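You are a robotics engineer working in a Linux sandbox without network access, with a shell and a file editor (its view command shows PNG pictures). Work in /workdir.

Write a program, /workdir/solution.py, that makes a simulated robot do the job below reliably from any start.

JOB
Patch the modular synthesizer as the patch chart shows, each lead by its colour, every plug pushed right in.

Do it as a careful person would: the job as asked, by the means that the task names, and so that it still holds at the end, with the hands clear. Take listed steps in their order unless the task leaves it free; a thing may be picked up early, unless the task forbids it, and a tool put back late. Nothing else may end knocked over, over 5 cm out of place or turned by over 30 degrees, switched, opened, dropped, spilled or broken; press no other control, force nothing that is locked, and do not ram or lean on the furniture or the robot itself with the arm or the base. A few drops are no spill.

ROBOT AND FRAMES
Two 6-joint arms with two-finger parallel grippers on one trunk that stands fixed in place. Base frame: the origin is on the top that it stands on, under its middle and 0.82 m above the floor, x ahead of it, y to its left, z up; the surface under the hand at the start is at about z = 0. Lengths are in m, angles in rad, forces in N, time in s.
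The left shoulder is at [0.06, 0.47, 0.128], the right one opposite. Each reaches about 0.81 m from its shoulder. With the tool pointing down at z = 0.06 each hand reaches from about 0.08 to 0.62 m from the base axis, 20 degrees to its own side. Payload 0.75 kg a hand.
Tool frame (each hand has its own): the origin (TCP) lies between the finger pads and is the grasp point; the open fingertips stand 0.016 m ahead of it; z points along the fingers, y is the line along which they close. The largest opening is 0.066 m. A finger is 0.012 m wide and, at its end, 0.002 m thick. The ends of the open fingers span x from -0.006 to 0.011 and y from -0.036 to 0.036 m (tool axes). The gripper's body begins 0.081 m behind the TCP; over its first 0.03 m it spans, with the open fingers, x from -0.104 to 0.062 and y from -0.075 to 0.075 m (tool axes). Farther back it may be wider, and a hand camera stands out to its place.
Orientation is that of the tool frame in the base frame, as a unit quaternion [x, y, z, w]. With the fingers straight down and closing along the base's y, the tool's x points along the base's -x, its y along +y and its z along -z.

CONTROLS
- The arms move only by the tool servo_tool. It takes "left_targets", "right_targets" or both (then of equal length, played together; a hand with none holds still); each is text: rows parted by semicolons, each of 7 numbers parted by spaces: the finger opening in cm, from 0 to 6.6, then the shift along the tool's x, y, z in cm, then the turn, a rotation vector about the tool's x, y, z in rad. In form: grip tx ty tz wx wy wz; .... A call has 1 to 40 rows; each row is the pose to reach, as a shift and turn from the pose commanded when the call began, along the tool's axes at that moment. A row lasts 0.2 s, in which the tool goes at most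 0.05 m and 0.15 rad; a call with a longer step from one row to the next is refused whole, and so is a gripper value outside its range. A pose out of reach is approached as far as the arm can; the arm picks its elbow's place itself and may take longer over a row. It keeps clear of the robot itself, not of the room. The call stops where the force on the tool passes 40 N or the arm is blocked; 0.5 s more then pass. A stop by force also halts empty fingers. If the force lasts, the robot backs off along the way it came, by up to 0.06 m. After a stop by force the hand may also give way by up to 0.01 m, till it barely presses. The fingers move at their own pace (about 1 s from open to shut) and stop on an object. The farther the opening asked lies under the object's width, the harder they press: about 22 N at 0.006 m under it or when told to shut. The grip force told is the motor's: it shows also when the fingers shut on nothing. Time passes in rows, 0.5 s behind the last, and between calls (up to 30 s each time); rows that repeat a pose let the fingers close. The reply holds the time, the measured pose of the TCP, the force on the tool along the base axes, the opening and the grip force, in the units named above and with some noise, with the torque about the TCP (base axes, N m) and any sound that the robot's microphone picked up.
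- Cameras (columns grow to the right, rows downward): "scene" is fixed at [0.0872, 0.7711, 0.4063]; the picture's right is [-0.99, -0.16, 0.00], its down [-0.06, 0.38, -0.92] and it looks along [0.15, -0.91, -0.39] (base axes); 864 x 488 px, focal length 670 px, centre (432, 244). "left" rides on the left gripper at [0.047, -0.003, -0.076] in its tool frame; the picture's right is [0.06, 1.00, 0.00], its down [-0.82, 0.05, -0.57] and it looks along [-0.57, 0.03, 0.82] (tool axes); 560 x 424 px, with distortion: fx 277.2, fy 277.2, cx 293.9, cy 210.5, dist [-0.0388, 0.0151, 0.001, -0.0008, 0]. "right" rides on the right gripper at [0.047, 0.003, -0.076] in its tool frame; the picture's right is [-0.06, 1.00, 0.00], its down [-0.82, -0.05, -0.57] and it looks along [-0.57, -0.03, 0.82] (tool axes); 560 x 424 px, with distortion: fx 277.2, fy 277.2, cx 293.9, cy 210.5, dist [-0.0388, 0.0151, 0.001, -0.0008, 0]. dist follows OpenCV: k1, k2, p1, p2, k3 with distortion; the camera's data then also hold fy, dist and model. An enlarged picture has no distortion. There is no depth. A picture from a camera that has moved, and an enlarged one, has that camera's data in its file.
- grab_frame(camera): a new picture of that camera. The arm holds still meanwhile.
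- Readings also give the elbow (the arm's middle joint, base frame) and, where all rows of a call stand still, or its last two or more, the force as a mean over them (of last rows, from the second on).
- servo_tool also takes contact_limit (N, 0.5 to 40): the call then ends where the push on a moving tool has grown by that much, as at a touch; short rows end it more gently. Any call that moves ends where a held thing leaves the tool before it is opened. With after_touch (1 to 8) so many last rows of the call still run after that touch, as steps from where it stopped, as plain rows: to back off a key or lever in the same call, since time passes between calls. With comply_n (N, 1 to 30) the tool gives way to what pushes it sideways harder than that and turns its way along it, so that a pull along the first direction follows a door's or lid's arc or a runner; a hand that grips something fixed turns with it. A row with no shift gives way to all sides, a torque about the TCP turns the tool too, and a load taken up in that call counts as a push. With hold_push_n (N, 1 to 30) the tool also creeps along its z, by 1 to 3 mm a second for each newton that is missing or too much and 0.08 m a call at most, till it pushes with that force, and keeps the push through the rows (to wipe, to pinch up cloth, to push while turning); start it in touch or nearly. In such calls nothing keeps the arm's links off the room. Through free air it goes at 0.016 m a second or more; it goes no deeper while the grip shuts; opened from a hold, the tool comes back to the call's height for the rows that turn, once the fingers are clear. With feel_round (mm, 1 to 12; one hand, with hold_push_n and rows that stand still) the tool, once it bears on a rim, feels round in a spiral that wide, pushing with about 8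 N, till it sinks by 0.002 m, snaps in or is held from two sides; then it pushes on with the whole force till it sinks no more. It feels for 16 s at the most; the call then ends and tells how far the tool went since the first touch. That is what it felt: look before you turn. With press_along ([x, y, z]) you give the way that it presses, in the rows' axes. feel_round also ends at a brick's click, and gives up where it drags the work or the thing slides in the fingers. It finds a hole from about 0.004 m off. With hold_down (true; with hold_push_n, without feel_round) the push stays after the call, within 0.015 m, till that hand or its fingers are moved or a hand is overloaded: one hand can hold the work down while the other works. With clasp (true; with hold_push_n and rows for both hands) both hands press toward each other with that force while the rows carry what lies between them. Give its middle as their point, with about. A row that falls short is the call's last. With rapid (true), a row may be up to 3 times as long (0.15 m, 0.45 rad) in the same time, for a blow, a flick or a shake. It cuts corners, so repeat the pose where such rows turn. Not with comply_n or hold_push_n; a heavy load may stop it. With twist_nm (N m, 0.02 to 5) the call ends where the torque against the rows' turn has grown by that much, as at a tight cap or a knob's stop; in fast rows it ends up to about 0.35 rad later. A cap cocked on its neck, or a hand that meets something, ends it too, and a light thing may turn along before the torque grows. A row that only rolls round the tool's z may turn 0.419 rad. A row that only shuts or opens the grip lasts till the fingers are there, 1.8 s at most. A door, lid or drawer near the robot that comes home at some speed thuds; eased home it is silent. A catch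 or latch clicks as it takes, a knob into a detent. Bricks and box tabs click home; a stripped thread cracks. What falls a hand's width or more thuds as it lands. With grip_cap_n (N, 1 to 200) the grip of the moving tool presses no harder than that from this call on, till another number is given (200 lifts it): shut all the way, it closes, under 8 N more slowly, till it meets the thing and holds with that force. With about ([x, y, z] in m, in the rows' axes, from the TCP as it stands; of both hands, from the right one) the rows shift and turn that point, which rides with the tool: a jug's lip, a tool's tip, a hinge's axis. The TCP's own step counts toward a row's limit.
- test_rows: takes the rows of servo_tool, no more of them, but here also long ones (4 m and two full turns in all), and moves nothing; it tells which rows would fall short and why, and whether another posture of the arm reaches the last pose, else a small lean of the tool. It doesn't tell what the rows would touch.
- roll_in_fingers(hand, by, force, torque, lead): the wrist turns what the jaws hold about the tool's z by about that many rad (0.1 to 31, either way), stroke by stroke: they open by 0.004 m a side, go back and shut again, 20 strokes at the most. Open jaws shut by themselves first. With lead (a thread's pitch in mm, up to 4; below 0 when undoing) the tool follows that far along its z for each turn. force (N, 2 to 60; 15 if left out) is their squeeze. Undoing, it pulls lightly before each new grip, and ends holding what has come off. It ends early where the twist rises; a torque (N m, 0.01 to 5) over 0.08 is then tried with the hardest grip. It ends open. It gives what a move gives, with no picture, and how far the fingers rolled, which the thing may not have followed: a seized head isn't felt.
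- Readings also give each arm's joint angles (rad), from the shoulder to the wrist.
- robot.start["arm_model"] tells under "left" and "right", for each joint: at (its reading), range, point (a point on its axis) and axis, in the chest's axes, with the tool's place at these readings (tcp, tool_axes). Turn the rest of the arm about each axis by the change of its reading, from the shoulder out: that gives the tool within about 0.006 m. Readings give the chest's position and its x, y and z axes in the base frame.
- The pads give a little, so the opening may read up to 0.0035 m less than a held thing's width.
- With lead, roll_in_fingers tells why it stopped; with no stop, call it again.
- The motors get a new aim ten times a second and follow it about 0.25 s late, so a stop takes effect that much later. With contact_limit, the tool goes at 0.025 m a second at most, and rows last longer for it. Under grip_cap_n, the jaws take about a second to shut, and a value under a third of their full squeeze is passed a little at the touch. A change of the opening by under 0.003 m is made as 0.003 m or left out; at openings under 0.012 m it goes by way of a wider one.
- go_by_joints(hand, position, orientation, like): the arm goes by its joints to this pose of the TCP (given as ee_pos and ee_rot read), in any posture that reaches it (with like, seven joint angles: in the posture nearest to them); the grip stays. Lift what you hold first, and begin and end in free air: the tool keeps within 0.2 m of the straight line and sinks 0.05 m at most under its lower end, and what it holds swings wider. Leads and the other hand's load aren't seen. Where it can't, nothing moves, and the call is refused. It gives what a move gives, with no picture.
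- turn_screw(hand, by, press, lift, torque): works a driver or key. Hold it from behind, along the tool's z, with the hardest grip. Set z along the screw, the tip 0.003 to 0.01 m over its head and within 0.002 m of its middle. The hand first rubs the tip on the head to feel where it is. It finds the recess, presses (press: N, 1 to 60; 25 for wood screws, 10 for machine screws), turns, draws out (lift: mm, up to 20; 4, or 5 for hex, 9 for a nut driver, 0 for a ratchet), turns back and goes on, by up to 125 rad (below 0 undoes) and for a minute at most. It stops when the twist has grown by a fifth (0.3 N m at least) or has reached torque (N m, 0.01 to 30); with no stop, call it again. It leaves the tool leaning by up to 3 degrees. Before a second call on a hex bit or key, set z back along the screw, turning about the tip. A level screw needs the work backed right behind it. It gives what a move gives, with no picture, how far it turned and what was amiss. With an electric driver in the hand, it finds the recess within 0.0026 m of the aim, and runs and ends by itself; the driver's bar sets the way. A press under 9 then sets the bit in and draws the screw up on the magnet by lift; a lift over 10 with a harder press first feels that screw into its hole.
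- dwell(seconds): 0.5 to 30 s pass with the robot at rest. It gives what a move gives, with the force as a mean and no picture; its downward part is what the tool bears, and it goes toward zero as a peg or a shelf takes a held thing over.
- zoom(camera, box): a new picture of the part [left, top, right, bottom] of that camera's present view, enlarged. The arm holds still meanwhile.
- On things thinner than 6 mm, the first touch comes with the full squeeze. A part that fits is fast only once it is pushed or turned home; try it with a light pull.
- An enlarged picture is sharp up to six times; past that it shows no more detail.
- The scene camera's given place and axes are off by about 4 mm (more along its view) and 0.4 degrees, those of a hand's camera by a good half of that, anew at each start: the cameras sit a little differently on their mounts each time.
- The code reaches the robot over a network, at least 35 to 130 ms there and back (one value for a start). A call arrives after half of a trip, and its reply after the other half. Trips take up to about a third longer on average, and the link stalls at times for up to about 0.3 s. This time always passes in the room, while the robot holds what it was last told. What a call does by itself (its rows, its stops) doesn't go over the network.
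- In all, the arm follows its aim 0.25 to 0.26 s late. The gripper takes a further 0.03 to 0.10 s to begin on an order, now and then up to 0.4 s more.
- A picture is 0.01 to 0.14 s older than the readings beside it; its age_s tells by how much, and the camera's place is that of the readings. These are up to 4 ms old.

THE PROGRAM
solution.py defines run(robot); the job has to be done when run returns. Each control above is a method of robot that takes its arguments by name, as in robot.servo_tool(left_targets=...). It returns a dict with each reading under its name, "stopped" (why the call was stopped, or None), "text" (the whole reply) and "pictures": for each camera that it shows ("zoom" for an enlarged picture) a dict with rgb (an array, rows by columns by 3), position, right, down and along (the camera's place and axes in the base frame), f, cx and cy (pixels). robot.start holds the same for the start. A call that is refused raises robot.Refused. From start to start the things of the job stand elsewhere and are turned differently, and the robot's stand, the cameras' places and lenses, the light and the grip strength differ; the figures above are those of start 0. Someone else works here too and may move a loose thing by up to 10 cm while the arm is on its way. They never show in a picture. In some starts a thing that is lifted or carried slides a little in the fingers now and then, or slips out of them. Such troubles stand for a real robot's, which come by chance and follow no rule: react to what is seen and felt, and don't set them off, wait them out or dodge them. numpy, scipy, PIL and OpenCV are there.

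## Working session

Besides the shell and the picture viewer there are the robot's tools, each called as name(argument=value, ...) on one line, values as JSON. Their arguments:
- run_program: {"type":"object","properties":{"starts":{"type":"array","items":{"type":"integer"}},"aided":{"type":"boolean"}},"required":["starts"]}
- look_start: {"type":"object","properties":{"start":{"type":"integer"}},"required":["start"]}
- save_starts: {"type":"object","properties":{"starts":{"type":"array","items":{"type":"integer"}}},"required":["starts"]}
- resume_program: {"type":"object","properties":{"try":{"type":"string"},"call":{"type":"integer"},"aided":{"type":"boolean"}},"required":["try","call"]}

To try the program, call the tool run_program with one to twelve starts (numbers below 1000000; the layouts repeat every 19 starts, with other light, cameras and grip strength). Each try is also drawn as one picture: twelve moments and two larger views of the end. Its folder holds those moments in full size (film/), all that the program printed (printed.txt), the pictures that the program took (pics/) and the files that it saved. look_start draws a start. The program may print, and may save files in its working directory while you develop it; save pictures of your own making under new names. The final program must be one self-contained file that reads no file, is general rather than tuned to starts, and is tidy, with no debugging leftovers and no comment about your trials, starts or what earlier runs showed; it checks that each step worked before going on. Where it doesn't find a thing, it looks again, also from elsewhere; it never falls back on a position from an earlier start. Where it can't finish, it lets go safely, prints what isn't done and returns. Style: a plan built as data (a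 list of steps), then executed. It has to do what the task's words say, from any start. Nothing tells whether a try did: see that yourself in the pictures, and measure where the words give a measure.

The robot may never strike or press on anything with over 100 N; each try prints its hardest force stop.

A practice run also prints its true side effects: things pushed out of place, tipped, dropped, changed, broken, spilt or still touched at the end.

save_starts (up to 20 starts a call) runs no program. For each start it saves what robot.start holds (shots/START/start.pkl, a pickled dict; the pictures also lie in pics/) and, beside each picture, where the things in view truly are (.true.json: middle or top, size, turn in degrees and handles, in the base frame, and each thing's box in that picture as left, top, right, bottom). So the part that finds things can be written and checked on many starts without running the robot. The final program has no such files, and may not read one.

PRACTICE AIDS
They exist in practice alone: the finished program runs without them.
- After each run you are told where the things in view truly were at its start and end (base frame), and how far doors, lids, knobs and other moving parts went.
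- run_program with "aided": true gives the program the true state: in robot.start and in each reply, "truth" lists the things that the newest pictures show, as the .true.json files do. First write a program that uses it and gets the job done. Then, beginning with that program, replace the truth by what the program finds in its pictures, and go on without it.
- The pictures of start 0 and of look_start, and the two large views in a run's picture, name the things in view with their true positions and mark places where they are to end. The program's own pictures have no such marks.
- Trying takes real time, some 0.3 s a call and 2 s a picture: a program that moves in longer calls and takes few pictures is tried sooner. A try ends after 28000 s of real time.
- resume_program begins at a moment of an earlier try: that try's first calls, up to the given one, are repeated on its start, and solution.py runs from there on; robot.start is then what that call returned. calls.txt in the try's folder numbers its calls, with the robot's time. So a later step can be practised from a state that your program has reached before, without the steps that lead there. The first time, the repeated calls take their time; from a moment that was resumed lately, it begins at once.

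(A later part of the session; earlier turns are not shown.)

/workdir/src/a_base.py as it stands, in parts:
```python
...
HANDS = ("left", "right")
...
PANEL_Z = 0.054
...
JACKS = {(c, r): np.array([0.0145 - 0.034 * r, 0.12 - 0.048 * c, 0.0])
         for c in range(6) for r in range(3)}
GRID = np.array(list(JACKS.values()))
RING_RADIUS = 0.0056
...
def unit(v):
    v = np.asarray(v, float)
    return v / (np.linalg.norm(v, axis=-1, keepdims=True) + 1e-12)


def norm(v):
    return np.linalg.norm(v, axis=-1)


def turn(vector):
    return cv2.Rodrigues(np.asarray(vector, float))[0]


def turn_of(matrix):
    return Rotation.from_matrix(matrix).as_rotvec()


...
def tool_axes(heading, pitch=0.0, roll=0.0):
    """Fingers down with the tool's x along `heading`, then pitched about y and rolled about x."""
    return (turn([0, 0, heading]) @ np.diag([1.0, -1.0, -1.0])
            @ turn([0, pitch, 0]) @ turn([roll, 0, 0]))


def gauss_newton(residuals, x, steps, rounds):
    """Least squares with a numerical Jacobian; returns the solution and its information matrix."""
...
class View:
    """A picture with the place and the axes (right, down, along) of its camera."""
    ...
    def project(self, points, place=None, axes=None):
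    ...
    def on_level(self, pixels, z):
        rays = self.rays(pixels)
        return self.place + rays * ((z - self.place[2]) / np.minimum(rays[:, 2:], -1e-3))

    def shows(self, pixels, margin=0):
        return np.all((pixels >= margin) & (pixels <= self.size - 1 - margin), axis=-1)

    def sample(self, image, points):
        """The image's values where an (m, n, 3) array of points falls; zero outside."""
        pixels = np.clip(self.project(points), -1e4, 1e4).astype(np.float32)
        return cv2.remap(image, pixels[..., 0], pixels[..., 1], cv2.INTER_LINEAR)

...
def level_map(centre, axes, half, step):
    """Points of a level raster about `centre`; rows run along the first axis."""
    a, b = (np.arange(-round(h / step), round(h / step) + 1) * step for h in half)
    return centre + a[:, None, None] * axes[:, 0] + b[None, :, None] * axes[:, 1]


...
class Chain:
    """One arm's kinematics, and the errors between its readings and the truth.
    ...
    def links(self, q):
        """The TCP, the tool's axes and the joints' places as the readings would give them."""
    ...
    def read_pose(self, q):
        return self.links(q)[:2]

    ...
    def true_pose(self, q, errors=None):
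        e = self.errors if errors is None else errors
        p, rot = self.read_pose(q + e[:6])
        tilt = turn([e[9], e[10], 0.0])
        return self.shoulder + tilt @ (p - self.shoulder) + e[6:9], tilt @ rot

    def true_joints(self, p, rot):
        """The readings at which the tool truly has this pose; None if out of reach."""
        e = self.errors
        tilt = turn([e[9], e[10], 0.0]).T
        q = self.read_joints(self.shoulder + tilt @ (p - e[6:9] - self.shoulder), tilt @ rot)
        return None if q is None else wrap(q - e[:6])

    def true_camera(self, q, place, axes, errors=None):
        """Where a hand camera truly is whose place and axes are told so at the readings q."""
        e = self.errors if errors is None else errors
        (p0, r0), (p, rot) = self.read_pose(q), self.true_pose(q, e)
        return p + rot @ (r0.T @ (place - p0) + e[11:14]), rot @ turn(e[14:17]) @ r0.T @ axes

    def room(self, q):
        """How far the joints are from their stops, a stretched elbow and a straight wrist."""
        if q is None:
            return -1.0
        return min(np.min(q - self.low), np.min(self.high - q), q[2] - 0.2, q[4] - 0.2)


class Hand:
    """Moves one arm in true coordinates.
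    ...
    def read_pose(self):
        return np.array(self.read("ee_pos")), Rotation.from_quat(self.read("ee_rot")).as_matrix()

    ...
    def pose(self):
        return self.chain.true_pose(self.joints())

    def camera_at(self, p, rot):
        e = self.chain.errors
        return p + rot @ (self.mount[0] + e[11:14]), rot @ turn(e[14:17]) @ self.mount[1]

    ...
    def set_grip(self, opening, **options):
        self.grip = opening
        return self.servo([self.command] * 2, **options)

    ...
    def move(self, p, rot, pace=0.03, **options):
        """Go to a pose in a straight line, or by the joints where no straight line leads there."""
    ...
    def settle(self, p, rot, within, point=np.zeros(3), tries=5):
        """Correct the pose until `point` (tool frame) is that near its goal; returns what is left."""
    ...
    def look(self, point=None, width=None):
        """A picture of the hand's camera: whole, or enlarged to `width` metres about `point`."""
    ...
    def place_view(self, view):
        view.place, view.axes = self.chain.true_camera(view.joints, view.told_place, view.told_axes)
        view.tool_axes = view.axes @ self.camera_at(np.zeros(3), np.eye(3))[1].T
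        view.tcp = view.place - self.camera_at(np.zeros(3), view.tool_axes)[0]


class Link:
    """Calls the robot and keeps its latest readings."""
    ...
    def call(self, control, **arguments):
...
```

```bash
cd /workdir; cat > src/b_panel.py <<'EOF'


# ---------------------------------------------------------------- the panel

def finger_outlines(view, tcp, axes, opening, place=None, camera_axes=None):
    """The convex outlines, in pixels, of a hand's two fingers."""
    shape = np.array([[0.008, 0, 0.017], [-0.007, 0, 0.017], [0.008, 0.003, 0.017], [0.021, 0.0, -0.05],
                      [-0.02, 0, -0.06], [0.021, 0.036, -0.036], [0.02, 0.04, -0.06], [-0.02, 0.04, -0.06]])
    return [cv2.convexHull(view.project(tcp + ((shape + [0, opening / 2, 0]) * [1, side, 1]) @ axes.T,
                                        place, camera_axes).astype(np.float32)) for side in (1, -1)]


def behind_fingers(outlines, pixels, margin=0.0):
    return np.array([any(cv2.pointPolygonTest(o, (float(u), float(v)), True) > -margin for o in outlines)
                     for u, v in pixels])


def find_grid(points, is_basis):
    """Number points that form a grid of six columns and three rows: {(column, row): index}.

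    `is_basis` tells whether two steps may be those to the next column and the next row.  The
    points found must span the whole grid, so that their numbering is beyond doubt.
    """
    best = {}
    for i, seed in enumerate(points):
        if i in best.values():
            continue
        near = np.argsort(norm(points - seed))[1:9]
        for j, k in itertools.permutations(near, 2):
            if not is_basis(points[j] - seed, points[k] - seed):
                continue
            found = grow_grid(points, {(0, 0): i, (1, 0): j, (0, 1): k})
            for c0, r0 in itertools.product(range(-5, 1), range(-2, 1)):
                window = {(c - c0, r - r0): n for (c, r), n in found.items() if (c - c0, r - r0) in JACKS}
                rows = np.bincount([r for _, r in window], minlength=3)
                if len(window) > len(best) and rows.min() >= 2 and len({c for c, _ in window}) == 6:
                    best = window
    return best


def grow_grid(points, found):
    while True:
        nodes, places = np.array(list(found), float), points[list(found.values())]
        mapping = None
        if len(found) >= 8 and np.sum(np.unique(nodes[:, 1], return_counts=True)[1] >= 3) >= 2:
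            mapping = cv2.findHomography(nodes, places)[0]
        if mapping is None:
            mapping = np.vstack([np.linalg.lstsq(np.c_[nodes, np.ones(len(nodes))], places, rcond=None)[0].T, [0, 0, 1]])
        count = len(found)
        for node in {(c + a, r + b) for c, r in found for a in (-1, 0, 1) for b in (-1, 0, 1)} - set(found):
            here, below = cv2.perspectiveTransform(np.array([[node, (node[0], node[1] + 1)]], float), mapping)[0]
            n = int(np.argmin(norm(points - here)))
            if norm(points[n] - here) < 0.14 * norm(below - here) and n not in found.values():
                found[node] = n
        if len(found) == count or len(found) > 30:
            return found


def ring_middles(view, raster, step):
    """The points of a level raster at which the picture shows a jack's grey ring."""
    grey = cv2.GaussianBlur(view.sample(view.grey(), raster), (0, 0), 0.0005 / step)

    def shifted(radius, angle):
        shift = np.c_[np.eye(2), radius / step * np.array([np.cos(angle), np.sin(angle)])]
        return cv2.warpAffine(grey, shift, grey.shape[::-1])

    contrasts = []
    for angle in np.arange(16) * np.pi / 8:
        outside = shifted(1.27 * RING_RADIUS, angle)
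        contrasts.append((outside - shifted(0.73 * RING_RADIUS, angle)) / (outside + 20))
    score = np.sort(contrasts, 0)[:3].mean(0)
    return raster[(score == ndimage.maximum_filter(score, int(0.012 / step))) & (score > 0.08)]


def measure_ring(view, grey, middle, reach=0.0018):
    """The pixel of the middle of the ring that lies near `middle`; None if no ring is seen there."""
    angles = np.arange(32) * np.pi / 16
    ways = np.c_[np.cos(angles), np.sin(angles), np.zeros(32)]
    basis = np.c_[ways[:, :2], np.ones(32)]
    for reach in (reach, 0.0016, 0.0014):
        radii = RING_RADIUS + np.linspace(-reach, reach, 37)
        profile = view.sample(grey, middle + radii[None, :, None] * ways[:, None])
        rise = np.maximum(np.gradient(ndimage.gaussian_filter1d(profile, 2, axis=1), axis=1), 0) ** 2
        edge = (rise * radii).sum(1) / (rise.sum(1) + 1e-9)
        ratio = profile[:, -5:].mean(1) / (profile[:, :5].mean(1) + 1)
        plausible = (ratio > 1.1) & (ratio < 2.6)
        if plausible.sum() < 14:
            return None
        fit, weight = np.array([0, 0, RING_RADIUS]), plausible.astype(float)
        for scale in (0.0006, 0.0003, 0.00015, 0.00015):
            fit = np.linalg.lstsq(basis * weight[:, None], edge * weight, rcond=None)[0]
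            weight = plausible / (1 + ((edge - basis @ fit) / scale) ** 2)
        middle = middle + [fit[0], fit[1], 0.0]
    if (weight > 0.4).sum() < 16 or abs(fit[2] - RING_RADIUS) > 0.0005:
        return None
    return view.project(middle)


def resect(view, points, pixels, spread):
    """Set a view's camera so that it shows `points` at `pixels`; returns the misses in pixels."""
    place, axes = view.place, view.axes
    spread, x, weight = np.repeat(spread, 3), np.zeros(6), np.ones(len(points))

    def misses(x):
        return view.project(points, place + x[:3], turn(x[3:]) @ axes) - pixels

    for scale in (3.0, 1.0, 0.4, 0.4):
        x, info = gauss_newton(lambda x: np.r_[(misses(x) * weight[:, None]).ravel() / 0.1, x / spread],
                               x, np.full(6, 1e-6), 2)
        weight = 1 / np.sqrt(1 + (norm(misses(x)) / (scale * view.focal[0] / 280)) ** 2)
    view.place, view.axes = place + x[:3], turn(x[3:]) @ axes
    view.info = info - np.diag(spread ** -2.0)
    return norm(misses(x))


class Panel:
    """Where the synthesizer stands."""

    def __init__(self, x, y, yaw):
        self.stand = np.array([x, y, yaw])
        self.centre, self.axes = np.array([x, y, PANEL_Z]), turn([0, 0, yaw])

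    def world(self, local):
        return self.centre + local @ self.axes.T

    def local(self, points):
        return (points - self.centre) @ self.axes

    def jack(self, key):
        return self.world(JACKS[key])

    def rings(self, view, reach=0.0018):
        """The jacks whose rings a view shows about where they should be, with their pixels."""
        grey = view.grey()
        seen = {key: measure_ring(view, grey, self.jack(key), reach) for key in JACKS
                if view.shows(view.project(self.jack(key)), 3)}
        return {key: pixel for key, pixel in seen.items() if pixel is not None}

    def fix_view(self, view, rings, spread):
        return resect(view, np.array([self.jack(k) for k in rings]), np.array(list(rings.values())), spread)


def spot_panel(view):
    """Search a view for the grid of jacks: the panel as this view places it, and the rings' pixels."""
    step = 0.0009
    middle = view.on_level(view.size * [0.5, 0.3], PANEL_Z)[0]
    places = ring_middles(view, level_map(middle, np.eye(3), (0.22, 0.32), step), step)

    def is_basis(a, b):
        return (0.037 < norm(a) < 0.061 and 0.58 < norm(b) / norm(a) < 0.85 and unit(a)[1] < -0.7
                and unit(b)[0] < -0.7 and abs(unit(a) @ unit(b)) < 0.3)

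    found = find_grid(places[:, :2], is_basis) if len(places) >= 9 else {}
    if len(found) < 9:
        return None, {}
    local, places = np.array([JACKS[key] for key in found]), places[list(found.values())]
    a, b = local - local.mean(0), places - places.mean(0)
    yaw = np.arctan2(np.cross(a, b)[:, 2].sum(), (a * b).sum())
    panel = Panel(*(places.mean(0) - turn([0, 0, yaw]) @ local.mean(0))[:2], yaw)
    return panel, dict(zip(found, view.project(places)))


def sharpen(view, panel, rings):
    """Set a view's camera by the rings it shows; tells whether they fit well."""
    for _ in range(2):
        panel.fix_view(view, rings, (0.1, 0.3))
        rings = panel.rings(view)
        if len(rings) < 9:
            return False
    return np.median(panel.fix_view(view, rings, (0.1, 0.3))) < 0.25


class Calibration:
    """Fits the errors of both arms and the panel's place to all sightings of the panel."""
    NOISE = np.array([0.0003] * 3 + [0.0008] * 3)

    def __init__(self, hands):
        self.hands, self.sightings, self.panel, self.info = hands, [], None, None

    def add(self, view):
        panel, rings = spot_panel(view)
        if panel is None or not sharpen(view, self.panel or panel, rings):
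            return False
        self.panel = self.panel or panel
        to_panel = np.kron(np.eye(2), self.panel.axes)
        doubt = np.linalg.inv(to_panel.T @ view.info @ to_panel) + np.diag(self.NOISE ** 2)
        self.sightings.append((view, self.panel.local(view.place), self.panel.axes.T @ view.axes,
                               np.linalg.cholesky(np.linalg.inv(doubt)).T))
        self.solve()
        return True

    def misses(self, x, sightings):
        panel, errors = Panel(*x[-3:]), dict(zip(HANDS, np.split(x[:-3], 2)))
        out = []
        for view, place, axes, weight in sightings:
            p, rot = view.hand.chain.true_camera(view.joints, view.told_place, view.told_axes, errors[view.hand.name])
            out.append(weight @ np.r_[panel.local(p) - place, turn_of(panel.axes.T @ rot @ axes.T)])
        return np.array(out)

    def solve(self):
        x = np.concatenate([self.hands[h].chain.errors for h in HANDS] + [self.panel.stand])
        spread = np.tile(Chain.SPREAD, 2)
        x, self.info = gauss_newton(lambda x: np.r_[self.misses(x, self.sightings).ravel(), x[:-3] / spread],
                                    x, np.full(len(x), 1e-5), 2)
        for name, errors in zip(HANDS, np.split(x[:-3], 2)):
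            self.hands[name].chain.errors = errors
        self.panel = Panel(*x[-3:])
        self.worst = norm(self.misses(x, self.sightings))

    def viewpoints(self, hand, count):
        """Varied poses from which a hand sees the whole grid, each telling the most that is new."""
        rng, options = np.random.default_rng(0), []
        side = np.sign(hand.chain.shoulder[1])
        for _ in range(2500):
            rot = tool_axes(np.pi + side * rng.uniform(-1.3, 1.9), rng.uniform(-0.7, 0.7), rng.uniform(-0.6, 0.6))
            aim = self.panel.world(GRID.mean(0) + rng.uniform(-0.03, 0.03, 3) * [1, 1, 0])
            p = aim - rot @ unit([-0.2, 0, 1]) * rng.uniform(0.19, 0.36) - rot @ hand.mount[0]
            q = hand.chain.true_joints(p, rot)
            if hand.chain.room(q) < 0.12 or p[2] < 0.16 or not 0.14 < p[0] < self.panel.centre[0] + 0.07:
                continue
            if abs(q[3]) > 1.7 or side * (hand.chain.links(q)[2][4][1] + 0.15 * side) < 0:
                continue
            camera = hand.camera_at(p, rot)
            pixels = hand.lens.project(self.panel.world(GRID), *camera)
            hidden = behind_fingers(finger_outlines(hand.lens, p, rot, 0.066, *camera), pixels, 8)
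            if np.sum(hand.lens.shows(pixels, 15) & ~hidden) >= 17 and len(options) < 80:
                options.append((q, self.sensitivity(hand, q)))
        info, chosen = np.diag(Chain.SPREAD ** -2.0), []
        while options and len(chosen) < count:
            gains = [np.linalg.slogdet(info + jac.T @ jac)[1] for _, jac in options]
            q, jac = options.pop(int(np.argmax(gains)))
            info += jac.T @ jac
            chosen.append(q)
        return sorted(chosen, key=lambda q: q[5])

    def sensitivity(self, hand, q):
        p, rot = hand.chain.read_pose(q)
        told = p + rot @ hand.mount[0], rot @ hand.mount[1]
        moved = [hand.chain.true_camera(q, *told, 1e-4 * d) for d in np.eye(len(Chain.SPREAD))]
        return np.array([np.r_[a - told[0], turn_of(b @ told[1].T)] / self.NOISE for a, b in moved]).T / 1e-4
EOF
cat > dev/pre.py <<'EOF'


import pickle, sys, time, os
np.set_printoptions(precision=4, suppress=True, linewidth=170)
_log=None
def say(*w):
    global _log
    if _log is None: _log=open('log.txt','w')
    print(*w,file=_log,flush=True)
def dump(name,view):
    d={k:v for k,v in view.__dict__.items() if k!='hand'}; d['handname']=view.hand.name if hasattr(view,'hand') else 'scene'
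    if hasattr(view,'hand'): d['errors']=view.hand.chain.errors.copy()
    pickle.dump(d,open(name+'.pkl','wb')); cv2.imwrite(name+'.png',view.rgb[:,:,::-1])
def undump(name):
    v=View.__new__(View); v.__dict__.update(pickle.load(open(name,'rb'))); return v
def scene(link,name,point=None,w=100):
    sc=View(link.robot.start['pictures']['scene']) if not hasattr(link,'sc') else link.sc
    if point is None: v=View(link.call('grab_frame',camera='scene')['pictures']['scene'])
    else:
        u=np.clip(sc.project(np.array(point)),[w,w*.56],[864-w,488-w*.56]); v=View(link.call('zoom',camera='scene',box=[int(x) for x in (u[0]-w,u[1]-w*.56,u[0]+w,u[1]+w*.56)])['pictures']['zoom'])
    dump(name,v); return v
EOF
cat > dev/e5.py <<'EOF'
def park(hand):
    side=np.sign(hand.chain.shoulder[1])
    hand.move(np.array([.3,side*.42,.25]),tool_axes(np.pi))
def run(robot):
    link=Link(robot); hands={h:Hand(link,h) for h in HANDS}; cal=Calibration(hands)
    L,R=hands['left'],hands['right']
    park(L)
    for h in ('right','left'):
        hand=hands[h]; side=np.sign(hand.chain.shoulder[1])
        t=time.time()
        if cal.panel is None:
            hand.move(np.array([.33,-.1,.27]),tool_axes(np.pi,.25)); v=hand.look(); dump('first',v); say(cal.add(v),cal.panel.stand)
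        qs=cal.viewpoints(hand,8); say('viewpoints',len(qs),time.time()-t)
        for i,q in enumerate(qs):
            p,rot=hand.chain.true_pose(q); hand.move(p,rot); err=hand.pose()[0]-p; v=hand.look(); hand.place_view(v); dump(f'{h}{i}',v)
            t=time.time(); ok=cal.add(v); say(h,i,np.round(q,1),'moveerr',np.round(err*1000,1),ok,cal.panel.stand,np.round(cal.worst.max(),1),round(time.time()-t,1))
        say(np.round(hand.chain.errors*1000,1)); say(np.round(hand.lead.T*1000,1))
        if h=='right': park(hand)
    pickle.dump(({h:hands[h].chain.errors for h in HANDS},cal.panel.stand),open('cal.pkl','wb'))
    # chart and plug close-ups
    L.move(np.array([cal.panel.centre[0]+.03,cal.panel.centre[1]+.04,.25]),tool_axes(np.pi,-.7)); dump('chart0',L.look())
    L.move(np.array([cal.panel.centre[0]+.0,cal.panel.centre[1]+.1,.2]),tool_axes(np.pi,-1.0)); dump('chart1',L.look())
    P=cal.panel.world(np.array([-.008,.2045,.013-PANEL_Z])); yaw=cal.panel.stand[2]
    for i,(hd,pitch,roll,dz) in enumerate([(-np.pi/2,0,0,.05),(-np.pi/2,.4,0,.05),(-np.pi/2-.8,0,0,.05),(np.pi,0,0,.06),(np.pi,.3,0,.06)]):
        rot=tool_axes(hd+yaw,pitch,roll); p=P-rot@[.012,0,dz]
        L.move(p+[0,0,.02],rot); L.move(p,rot); e0=L.pose()[0]-p; say('miss',np.round(e0*1000,1),np.round(1000*L.settle(p,rot,.0004),2))
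        dump(f'plug{i}',L.look(P,.07)); dump(f'plugraw{i}',L.look())
    p=cal.panel.jack((1,1))+[0,0,.07]; L.move(p+[0,.08,.05],tool_axes(np.pi)); L.move(p,tool_axes(np.pi)); dump('jz',L.look(cal.panel.jack((1,1)),.14)); dump('jraw',L.look())
    L.set_grip(0.0); p,rot=L.pose(); dump('tipz',L.look(p+rot@[0,0,.016],.04)); dump('tipraw',L.look())
EOF
cat src/a_base.py src/b_panel.py dev/pre.py dev/e5.py > solution.py
```

```text
(no output)
```

run_program(starts=[0])

```text
start 0: the program crashed; ended at 5 s after 3 calls; force stops 0; side effects: none; picture: runs/007_start0/film.png
truly, at the start (base frame, m): red patch lead middle [0.176, 0.257, 0.01]; red plug middle [0.161, 0.162, 0.013], turned 98.0 degrees; red plug middle [0.205, 0.165, 0.013], turned 59.0 degrees; yellow patch lead middle [0.219, -0.338, 0.01]; yellow plug middle [0.19, -0.246, 0.013], turned 110.0 degrees; blue patch lead middle [0.268, 0.264, 0.01]; blue plug middle [0.253, 0.168, 0.013], turned 153.0 degrees; blue plug middle [0.297, 0.172, 0.013], turned 52.0 degrees; green patch lead middle [0.311, -0.332, 0.01]; green plug middle [0.282, -0.24, 0.013], turned 100.0 degrees; green plug middle [0.326, -0.236, 0.013], turned 106.0 degrees; purple patch lead middle [0.36, 0.27, 0.01]; purple plug middle [0.345, 0.175, 0.013], turned 101.0 degrees; purple plug middle [0.388, 0.178, 0.013], turned 143.0 degrees; orange patch lead middle [0.402, -0.325, 0.01]; orange plug middle [0.374, -0.233, 0.013], turned 110.0 degrees
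truly, at the end (base frame, m): red patch lead middle [0.176, 0.257, 0.01]; red plug middle [0.161, 0.162, 0.013], turned 98.0 degrees; red plug middle [0.205, 0.165, 0.013], turned 59.0 degrees; yellow patch lead middle [0.219, -0.338, 0.01]; yellow plug middle [0.19, -0.246, 0.013], turned 110.0 degrees; yellow plug middle [0.234, -0.243, 0.013], turned 134.0 degrees; blue patch lead middle [0.268, 0.264, 0.01]; blue plug middle [0.253, 0.168, 0.013], turned 153.0 degrees; blue plug middle [0.297, 0.172, 0.013], turned 52.0 degrees; green patch lead middle [0.311, -0.332, 0.01]; green plug middle [0.282, -0.24, 0.013], turned 100.0 degrees; green plug middle [0.326, -0.236, 0.013], turned 106.0 degrees; purple patch lead middle [0.36, 0.27, 0.01]; purple plug middle [0.345, 0.175, 0.013], turned 101.0 degrees; purple plug middle [0.388, 0.178, 0.013], turned 143.0 degrees; orange patch lead middle [0.402, -0.325, 0.01]
Traceback (most recent call last):
  File "solution.py", line 639, in run
    hand.move(np.array([.33,-.1,.27]),tool_axes(np.pi,.25)); v=hand.look(); dump('first',v); say(cal.add(v),cal.panel.stand)
                                                                                                            ^^^^^^^^^^^^^^^
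AttributeError: 'NoneType' object has no attribute 'stand'
```

```bash
cd /workdir; cat runs/007_start0/log.txt
```

```text
cat: runs/007_start0/log.txt: No such file or directory
```

```bash
cd /workdir; ls; ls src dev runs; cat src/a_base.py
```

```text
dev
pics
runs
shots
solution.py
src
start0
tmp
dev:
an1.py
an2.py
an3.py
an4.py
an5.py
e1.py
e2.py
e3.py
e4.py
e5.py
kin.py
lib0.py
lib1.py
mont.py
pre.py
t1.py

runs:
002_start1
003_start0
004_start0
005_start0
005_start10
006_start0
007_start0

src:
a_base.py
b_panel.py
"""Patch a modular synthesizer as its patch chart shows.

The panel's jacks serve as the target on which both arms and their cameras are calibrated.
Each plug is pinched from above where it lies, swung upright in the fingers against the other
hand's fingertip, measured in the hand, set over its jack, pushed home and checked.
"""
import itertools

import cv2
import numpy as np
from scipy import ndimage
from scipy.spatial.transform import Rotation

HANDS = ("left", "right")
UP = np.array([0.0, 0.0, 1.0])

# The synthesizer, in its own frame: origin in the middle of the panel, x towards the knobs.
PANEL_Z = 0.054
MAT_Z = 0.008
HALF_CASE = np.array([0.075, 0.154])
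JACKS = {(c, r): np.array([0.0145 - 0.034 * r, 0.12 - 0.048 * c, 0.0])
         for c in range(6) for r in range(3)}
GRID = np.array(list(JACKS.values()))
RING_RADIUS = 0.0056


class Trouble(Exception):
    """A step did not work out."""


def say(*words):
    print(*words, flush=True)


# ---------------------------------------------------------------- geometry

def unit(v):
    v = np.asarray(v, float)
    return v / (np.linalg.norm(v, axis=-1, keepdims=True) + 1e-12)


def norm(v):
    return np.linalg.norm(v, axis=-1)


def turn(vector):
    return cv2.Rodrigues(np.asarray(vector, float))[0]


def turn_of(matrix):
    return Rotation.from_matrix(matrix).as_rotvec()


def wrap(angle):
    return (angle + np.pi) % (2 * np.pi) - np.pi


def angle_about(axis, u, v):
    return np.arctan2(axis @ np.cross(u, v), u @ v - (u @ axis) * (v @ axis))


def tool_axes(heading, pitch=0.0, roll=0.0):
    """Fingers down with the tool's x along `heading`, then pitched about y and rolled about x."""
    return (turn([0, 0, heading]) @ np.diag([1.0, -1.0, -1.0])
            @ turn([0, pitch, 0]) @ turn([roll, 0, 0]))


def gauss_newton(residuals, x, steps, rounds):
    """Least squares with a numerical Jacobian; returns the solution and its information matrix."""
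    x = np.array(x, float)
    for _ in range(rounds):
        e = residuals(x)
        jac = np.array([(residuals(x + d) - e) / h for d, h in zip(np.diag(steps), steps)]).T
        info = jac.T @ jac
        x -= np.linalg.solve(info, jac.T @ e)
    return x, info


class View:
    """A picture with the place and the axes (right, down, along) of its camera."""

    def __init__(self, picture, place=None, axes=None):
        told = np.array([picture[k] for k in ("right", "down", "along")], float).T
        self.told_place = np.array(picture["position"], float)
        self.told_axes = Rotation.from_matrix(told).as_matrix()
        self.place = self.told_place if place is None else place
        self.axes = self.told_axes if axes is None else axes
        self.rgb = np.asarray(picture["rgb"])
        self.size = np.array(self.rgb.shape[1::-1])
        self.focal = np.array([picture["f"], picture.get("fy", picture["f"])], float)
        self.centre = np.array([picture["cx"], picture["cy"]], float) - 0.5
        self.dist = np.array(picture.get("dist", np.zeros(5)), float)

    def project(self, points, place=None, axes=None):
        d = (points - (self.place if place is None else place)) @ (self.axes if axes is None else axes)
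        x, y = np.moveaxis(d[..., :2] / np.maximum(d[..., 2:], 1e-4), -1, 0)
        k1, k2, p1, p2, k3 = self.dist
        r = np.minimum(x * x + y * y, 3.0)
        g = 1 + r * (k1 + r * (k2 + r * k3))
        bent = [x * g + 2 * p1 * x * y + p2 * (r + 2 * np.minimum(x * x, 3.0)),
                y * g + 2 * p2 * x * y + p1 * (r + 2 * np.minimum(y * y, 3.0))]
        return np.stack(bent, -1) * self.focal + self.centre

    def rays(self, pixels):
        flat = ((np.asarray(pixels, float) - self.centre) / self.focal).reshape(-1, 1, 2)
        flat = cv2.undistortPoints(flat, np.eye(3), self.dist)[:, 0]
        return unit(np.c_[flat, np.ones(len(flat))] @ self.axes.T)

    def on_level(self, pixels, z):
        rays = self.rays(pixels)
        return self.place + rays * ((z - self.place[2]) / np.minimum(rays[:, 2:], -1e-3))

    def shows(self, pixels, margin=0):
        return np.all((pixels >= margin) & (pixels <= self.size - 1 - margin), axis=-1)

    def sample(self, image, points):
        """The image's values where an (m, n, 3) array of points falls; zero outside."""
        pixels = np.clip(self.project(points), -1e4, 1e4).astype(np.float32)
        return cv2.remap(image, pixels[..., 0], pixels[..., 1], cv2.INTER_LINEAR)

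    def grey(self):
        return self.rgb.astype(np.float32).mean(2)


def level_map(centre, axes, half, step):
    """Points of a level raster about `centre`; rows run along the first axis."""
    a, b = (np.arange(-round(h / step), round(h / step) + 1) * step for h in half)
    return centre + a[:, None, None] * axes[:, 0] + b[None, :, None] * axes[:, 1]


# ---------------------------------------------------------------- the arms

class Chain:
    """One arm's kinematics, and the errors between its readings and the truth.

    The errors are six joint offsets, the shift and tilt of the arm's foot, and the shift and
    turn of the camera on its mount.
    """
    SPREAD = np.array([0.05] * 6 + [0.005] * 3 + [0.01] * 2 + [0.002] * 3 + [0.003] * 3)

    def __init__(self, start, hand):
        model = start["arm_model"][hand]
        chest, origin = np.array(start["chest axes"], float).T, np.array(start["chest position"])
        moving = [i for i, axis in enumerate(model["axis"]) if norm(axis) > 0.5]
        self.moving = moving
        self.at = np.array(model["at"])[moving]
        self.low, self.high = np.array(model["range"])[moving].T
        self.points = np.array(model["point"])[moving] @ chest.T + origin
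        self.axes = unit(np.array(model["axis"])[moving] @ chest.T)
        self.tcp = chest @ model["tcp"] + origin
        self.tool = Rotation.from_matrix(chest @ np.array(model["tool_axes"]).T).as_matrix()
        self.shoulder = self.points[1]
        self.errors = np.zeros(len(self.SPREAD))

    def links(self, q):
        """The TCP, the tool's axes and the joints' places as the readings would give them."""
        rot, shift, joints = np.eye(3), np.zeros(3), []
        for axis, point, angle in zip(self.axes, self.points, q - self.at):
            joints.append(rot @ point + shift)
            step = turn(axis * angle)
            shift, rot = shift + rot @ (point - step @ point), rot @ step
        return rot @ self.tcp + shift, rot @ self.tool, np.array(joints)

    def read_pose(self, q):
        return self.links(q)[:2]

    def read_joints(self, p, rot):
        """The joint angles (elbow up, wrist bent forward) for a pose; None if out of reach."""
        a, (_, shoulder, elbow, _, wrist, _) = self.axes, self.points
        change = rot @ self.tool.T
        goal = p + change @ (wrist - self.tcp) - shoulder
        upper, fore = elbow - shoulder, wrist - elbow
        bend = (goal @ goal - upper @ upper - fore @ fore) / (2 * norm(upper) * norm(fore))
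        if abs(bend) > 1:
            return None
        now = angle_about(a[2], upper, fore)
        t2 = np.sign(now) * np.arccos(bend) - now
        t0 = angle_about(a[0], wrist - shoulder, goal)
        t1 = angle_about(a[1], upper + turn(a[2] * t2) @ fore, turn(-a[0] * t0) @ goal)
        rest = (turn(a[0] * t0) @ turn(a[1] * t1) @ turn(a[2] * t2)).T @ change
        last = rest @ a[5]
        t4 = np.arccos(np.clip(a[3] @ last, -1, 1)) - self.at[4]
        t3 = angle_about(a[3], turn(a[4] * t4) @ a[5], last)
        rest = (turn(a[3] * t3) @ turn(a[4] * t4)).T @ rest
        t5 = angle_about(a[5], a[4], rest @ a[4])
        return wrap(self.at + [t0, t1, t2, t3, t4, t5])

    def true_pose(self, q, errors=None):
        e = self.errors if errors is None else errors
        p, rot = self.read_pose(q + e[:6])
        tilt = turn([e[9], e[10], 0.0])
        return self.shoulder + tilt @ (p - self.shoulder) + e[6:9], tilt @ rot

    def true_joints(self, p, rot):
        """The readings at which the tool truly has this pose; None if out of reach."""
        e = self.errors
        tilt = turn([e[9], e[10], 0.0]).T
        q = self.read_joints(self.shoulder + tilt @ (p - e[6:9] - self.shoulder), tilt @ rot)
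        return None if q is None else wrap(q - e[:6])

    def true_camera(self, q, place, axes, errors=None):
        """Where a hand camera truly is whose place and axes are told so at the readings q."""
        e = self.errors if errors is None else errors
        (p0, r0), (p, rot) = self.read_pose(q), self.true_pose(q, e)
        return p + rot @ (r0.T @ (place - p0) + e[11:14]), rot @ turn(e[14:17]) @ r0.T @ axes

    def room(self, q):
        """How far the joints are from their stops, a stretched elbow and a straight wrist."""
        if q is None:
            return -1.0
        return min(np.min(q - self.low), np.min(self.high - q), q[2] - 0.2, q[4] - 0.2)


class Hand:
    """Moves one arm in true coordinates.

    Friction makes every joint stop short of its command.  The command therefore leads the goal
    by a sag and half a dead band for each joint, which are learnt from move to move.
    """
    HALF_BAND = np.array([0.002, 0.019, 0.007, 0.004, 0.005, 0.003])

    def __init__(self, link, name):
        self.link, self.name = link, name
        self.chain = Chain(link.state, name)
        self.grip = min(link.state[name + "_width"], 0.066)
        self.command = self.read_pose()
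        self.lead = np.c_[np.zeros(6), self.HALF_BAND]
        self.doubt = np.array([np.diag([h, h / 3]) ** 2 for h in self.HALF_BAND])
        self.way = np.zeros(6)
        self.lens = View(link.state["pictures"][name])
        p, rot = self.read_pose()
        self.mount = rot.T @ (self.lens.told_place - p), rot.T @ self.lens.told_axes

    def read(self, what):
        return self.link.state[f"{self.name}_{what}"]

    def read_pose(self):
        return np.array(self.read("ee_pos")), Rotation.from_quat(self.read("ee_rot")).as_matrix()

    def joints(self):
        told = np.array(self.read("joint angles"))[self.chain.moving]
        fine = self.chain.read_joints(*self.read_pose())
        return fine if fine is not None and np.abs(fine - told).max() < 0.02 else told

    def pose(self):
        return self.chain.true_pose(self.joints())

    def camera_at(self, p, rot):
        e = self.chain.errors
        return p + rot @ (self.mount[0] + e[11:14]), rot @ turn(e[14:17]) @ self.mount[1]

    def servo(self, poses, **options):
        """Send poses, given like the readings, as the rows of one call."""
        p0, r0 = self.command
        rows = [np.r_[100 * self.grip, 100 * r0.T @ (p - p0), turn_of(r0.T @ rot)] for p, rot in poses]
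        options[self.name + "_targets"] = "; ".join(" ".join(f"{x:.5f}" for x in row) for row in rows)
        reply = self.link.call("servo_tool", **options)
        self.command = poses[-1]
        if reply["stopped"] or "hold_push_n" in options:
            self.command = self.read_pose()
            self.doubt[:, 0, 0] += (2 * self.HALF_BAND) ** 2
        return reply

    def set_grip(self, opening, **options):
        self.grip = opening
        return self.servo([self.command] * 2, **options)

    def follow(self, path, pace=0.03, **options):
        """Follow a path of joint readings; returns why the arm stopped early, or None."""
        before = self.joints()
        poses, q = [self.command], before
        for goal in path:
            self.way = np.where(np.abs(goal - q) > 0.0007, np.sign(goal - q), self.way)
            q = np.where(np.abs(goal - q) > 0.0007, goal, q)
            aim = goal + self.lead[:, 0] + self.lead[:, 1] * self.way
            (p0, r0), (p, rot) = poses[-1], self.chain.read_pose(aim)
            swing = turn_of(r0.T @ rot)
            count = int(max(norm(p - p0) / pace, norm(swing) / 0.14)) + 1
            poses += [(p0 + (p - p0) * i / count, r0 @ turn(swing * i / count)) for i in range(1, count + 1)]
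        poses = poses[1:] + poses[-1:]
        for i in range(0, len(poses), 21):
            stopped = self.servo(poses[i:i + 21], **options)["stopped"]
            if stopped:
                return stopped
        self.learn(path[-1] - self.joints(), np.abs(path[-1] - before).max())
        return None

    def learn(self, short, travel):
        for j, h in enumerate(self.HALF_BAND):
            self.doubt[j] += np.diag([0.0007 ** 2 + min(travel, 1.0) * (h / 2) ** 2, min(travel, 1.0) * (h / 6) ** 2])
            seen = np.array([1.0, self.way[j]])
            gain = self.doubt[j] @ seen / (seen @ self.doubt[j] @ seen + 0.0015 ** 2)
            self.lead[j] += gain * np.clip(short[j], -3 * h - 0.01, 3 * h + 0.01)
            self.lead[j, 1] = np.clip(self.lead[j, 1], 0.3 * h, 1.6 * h)
            self.doubt[j] -= np.outer(gain, seen @ self.doubt[j])

    def line(self, p, rot, start=None, pace=0.03):
        """Joint readings along the straight way to a pose; None where it leaves the arm's reach."""
        q0 = self.joints() if start is None else start
        q1 = self.chain.true_joints(p, rot)
        if self.chain.room(q1) < 0:
            return None
        p0 = self.chain.true_pose(q0)[0]
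        count = int(max(norm(p - p0) / (0.9 * pace), np.abs(q1 - q0).max() / 0.11)) + 1
        path = [q0]
        for s in np.arange(1, count + 1) / count:
            q = self.chain.true_joints(p0 + s * (p - p0), self.chain.true_pose(q0 + s * (q1 - q0))[1])
            if self.chain.room(q) < min(0.0, self.chain.room(q0)) - 0.01 or np.abs(q - path[-1]).max() > 0.6:
                return None
            path.append(q)
        return path[1:]

    def move(self, p, rot, pace=0.03, **options):
        """Go to a pose in a straight line, or by the joints where no straight line leads there."""
        path = self.line(p, rot, pace=pace)
        if path is None:
            q0, q1 = self.joints(), self.chain.true_joints(p, rot)
            if self.chain.room(q1) < 0:
                raise Trouble(f"the {self.name} hand can't reach {np.round(p, 3)}")
            path = list(np.linspace(q0, q1, int(np.abs(q1 - q0).max() / 0.06) + 2)[1:])
        return self.follow(path, pace, **options)

    def settle(self, p, rot, within, point=np.zeros(3), tries=5):
        """Correct the pose until `point` (tool frame) is that near its goal; returns what is left."""
        for i in range(tries + 1):
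            now, axes = self.pose()
            miss = now + axes @ point - p - rot @ point
            if i == tries or np.all(np.abs(miss) <= within):
                return miss
            self.move(p, rot)

    def look(self, point=None, width=None):
        """A picture of the hand's camera: whole, or enlarged to `width` metres about `point`."""
        if point is None:
            view = View(self.link.call("grab_frame", camera=self.name)["pictures"][self.name])
        else:
            place, axes = self.camera_at(*self.pose())
            size = self.lens.size
            half = np.clip(width / norm(point - place) * self.lens.focal[0] / size[0], 0.17, 1.0) * size / 2
            middle = np.clip(self.lens.project(point, place, axes), half, size - half)
            box = [int(round(x)) for x in np.r_[middle - half, middle + half]]
            view = View(self.link.call("zoom", camera=self.name, box=box)["pictures"]["zoom"])
        view.hand, view.joints, view.opening = self, self.joints(), self.read("width")
        self.place_view(view)
        return view

    def place_view(self, view):
        view.place, view.axes = self.chain.true_camera(view.joints, view.told_place, view.told_axes)
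        view.tool_axes = view.axes @ self.camera_at(np.zeros(3), np.eye(3))[1].T
        view.tcp = view.place - self.camera_at(np.zeros(3), view.tool_axes)[0]


class Link:
    """Calls the robot and keeps its latest readings."""

    def __init__(self, robot):
        self.robot, self.state = robot, robot.start

    def call(self, control, **arguments):
        try:
            reply = getattr(self.robot, control)(**arguments)
        except self.robot.Refused as refusal:
            raise Trouble(f"{control} was refused: {refusal}") from refusal
        if "left_ee_pos" in reply:
            self.state = reply
        return reply
```

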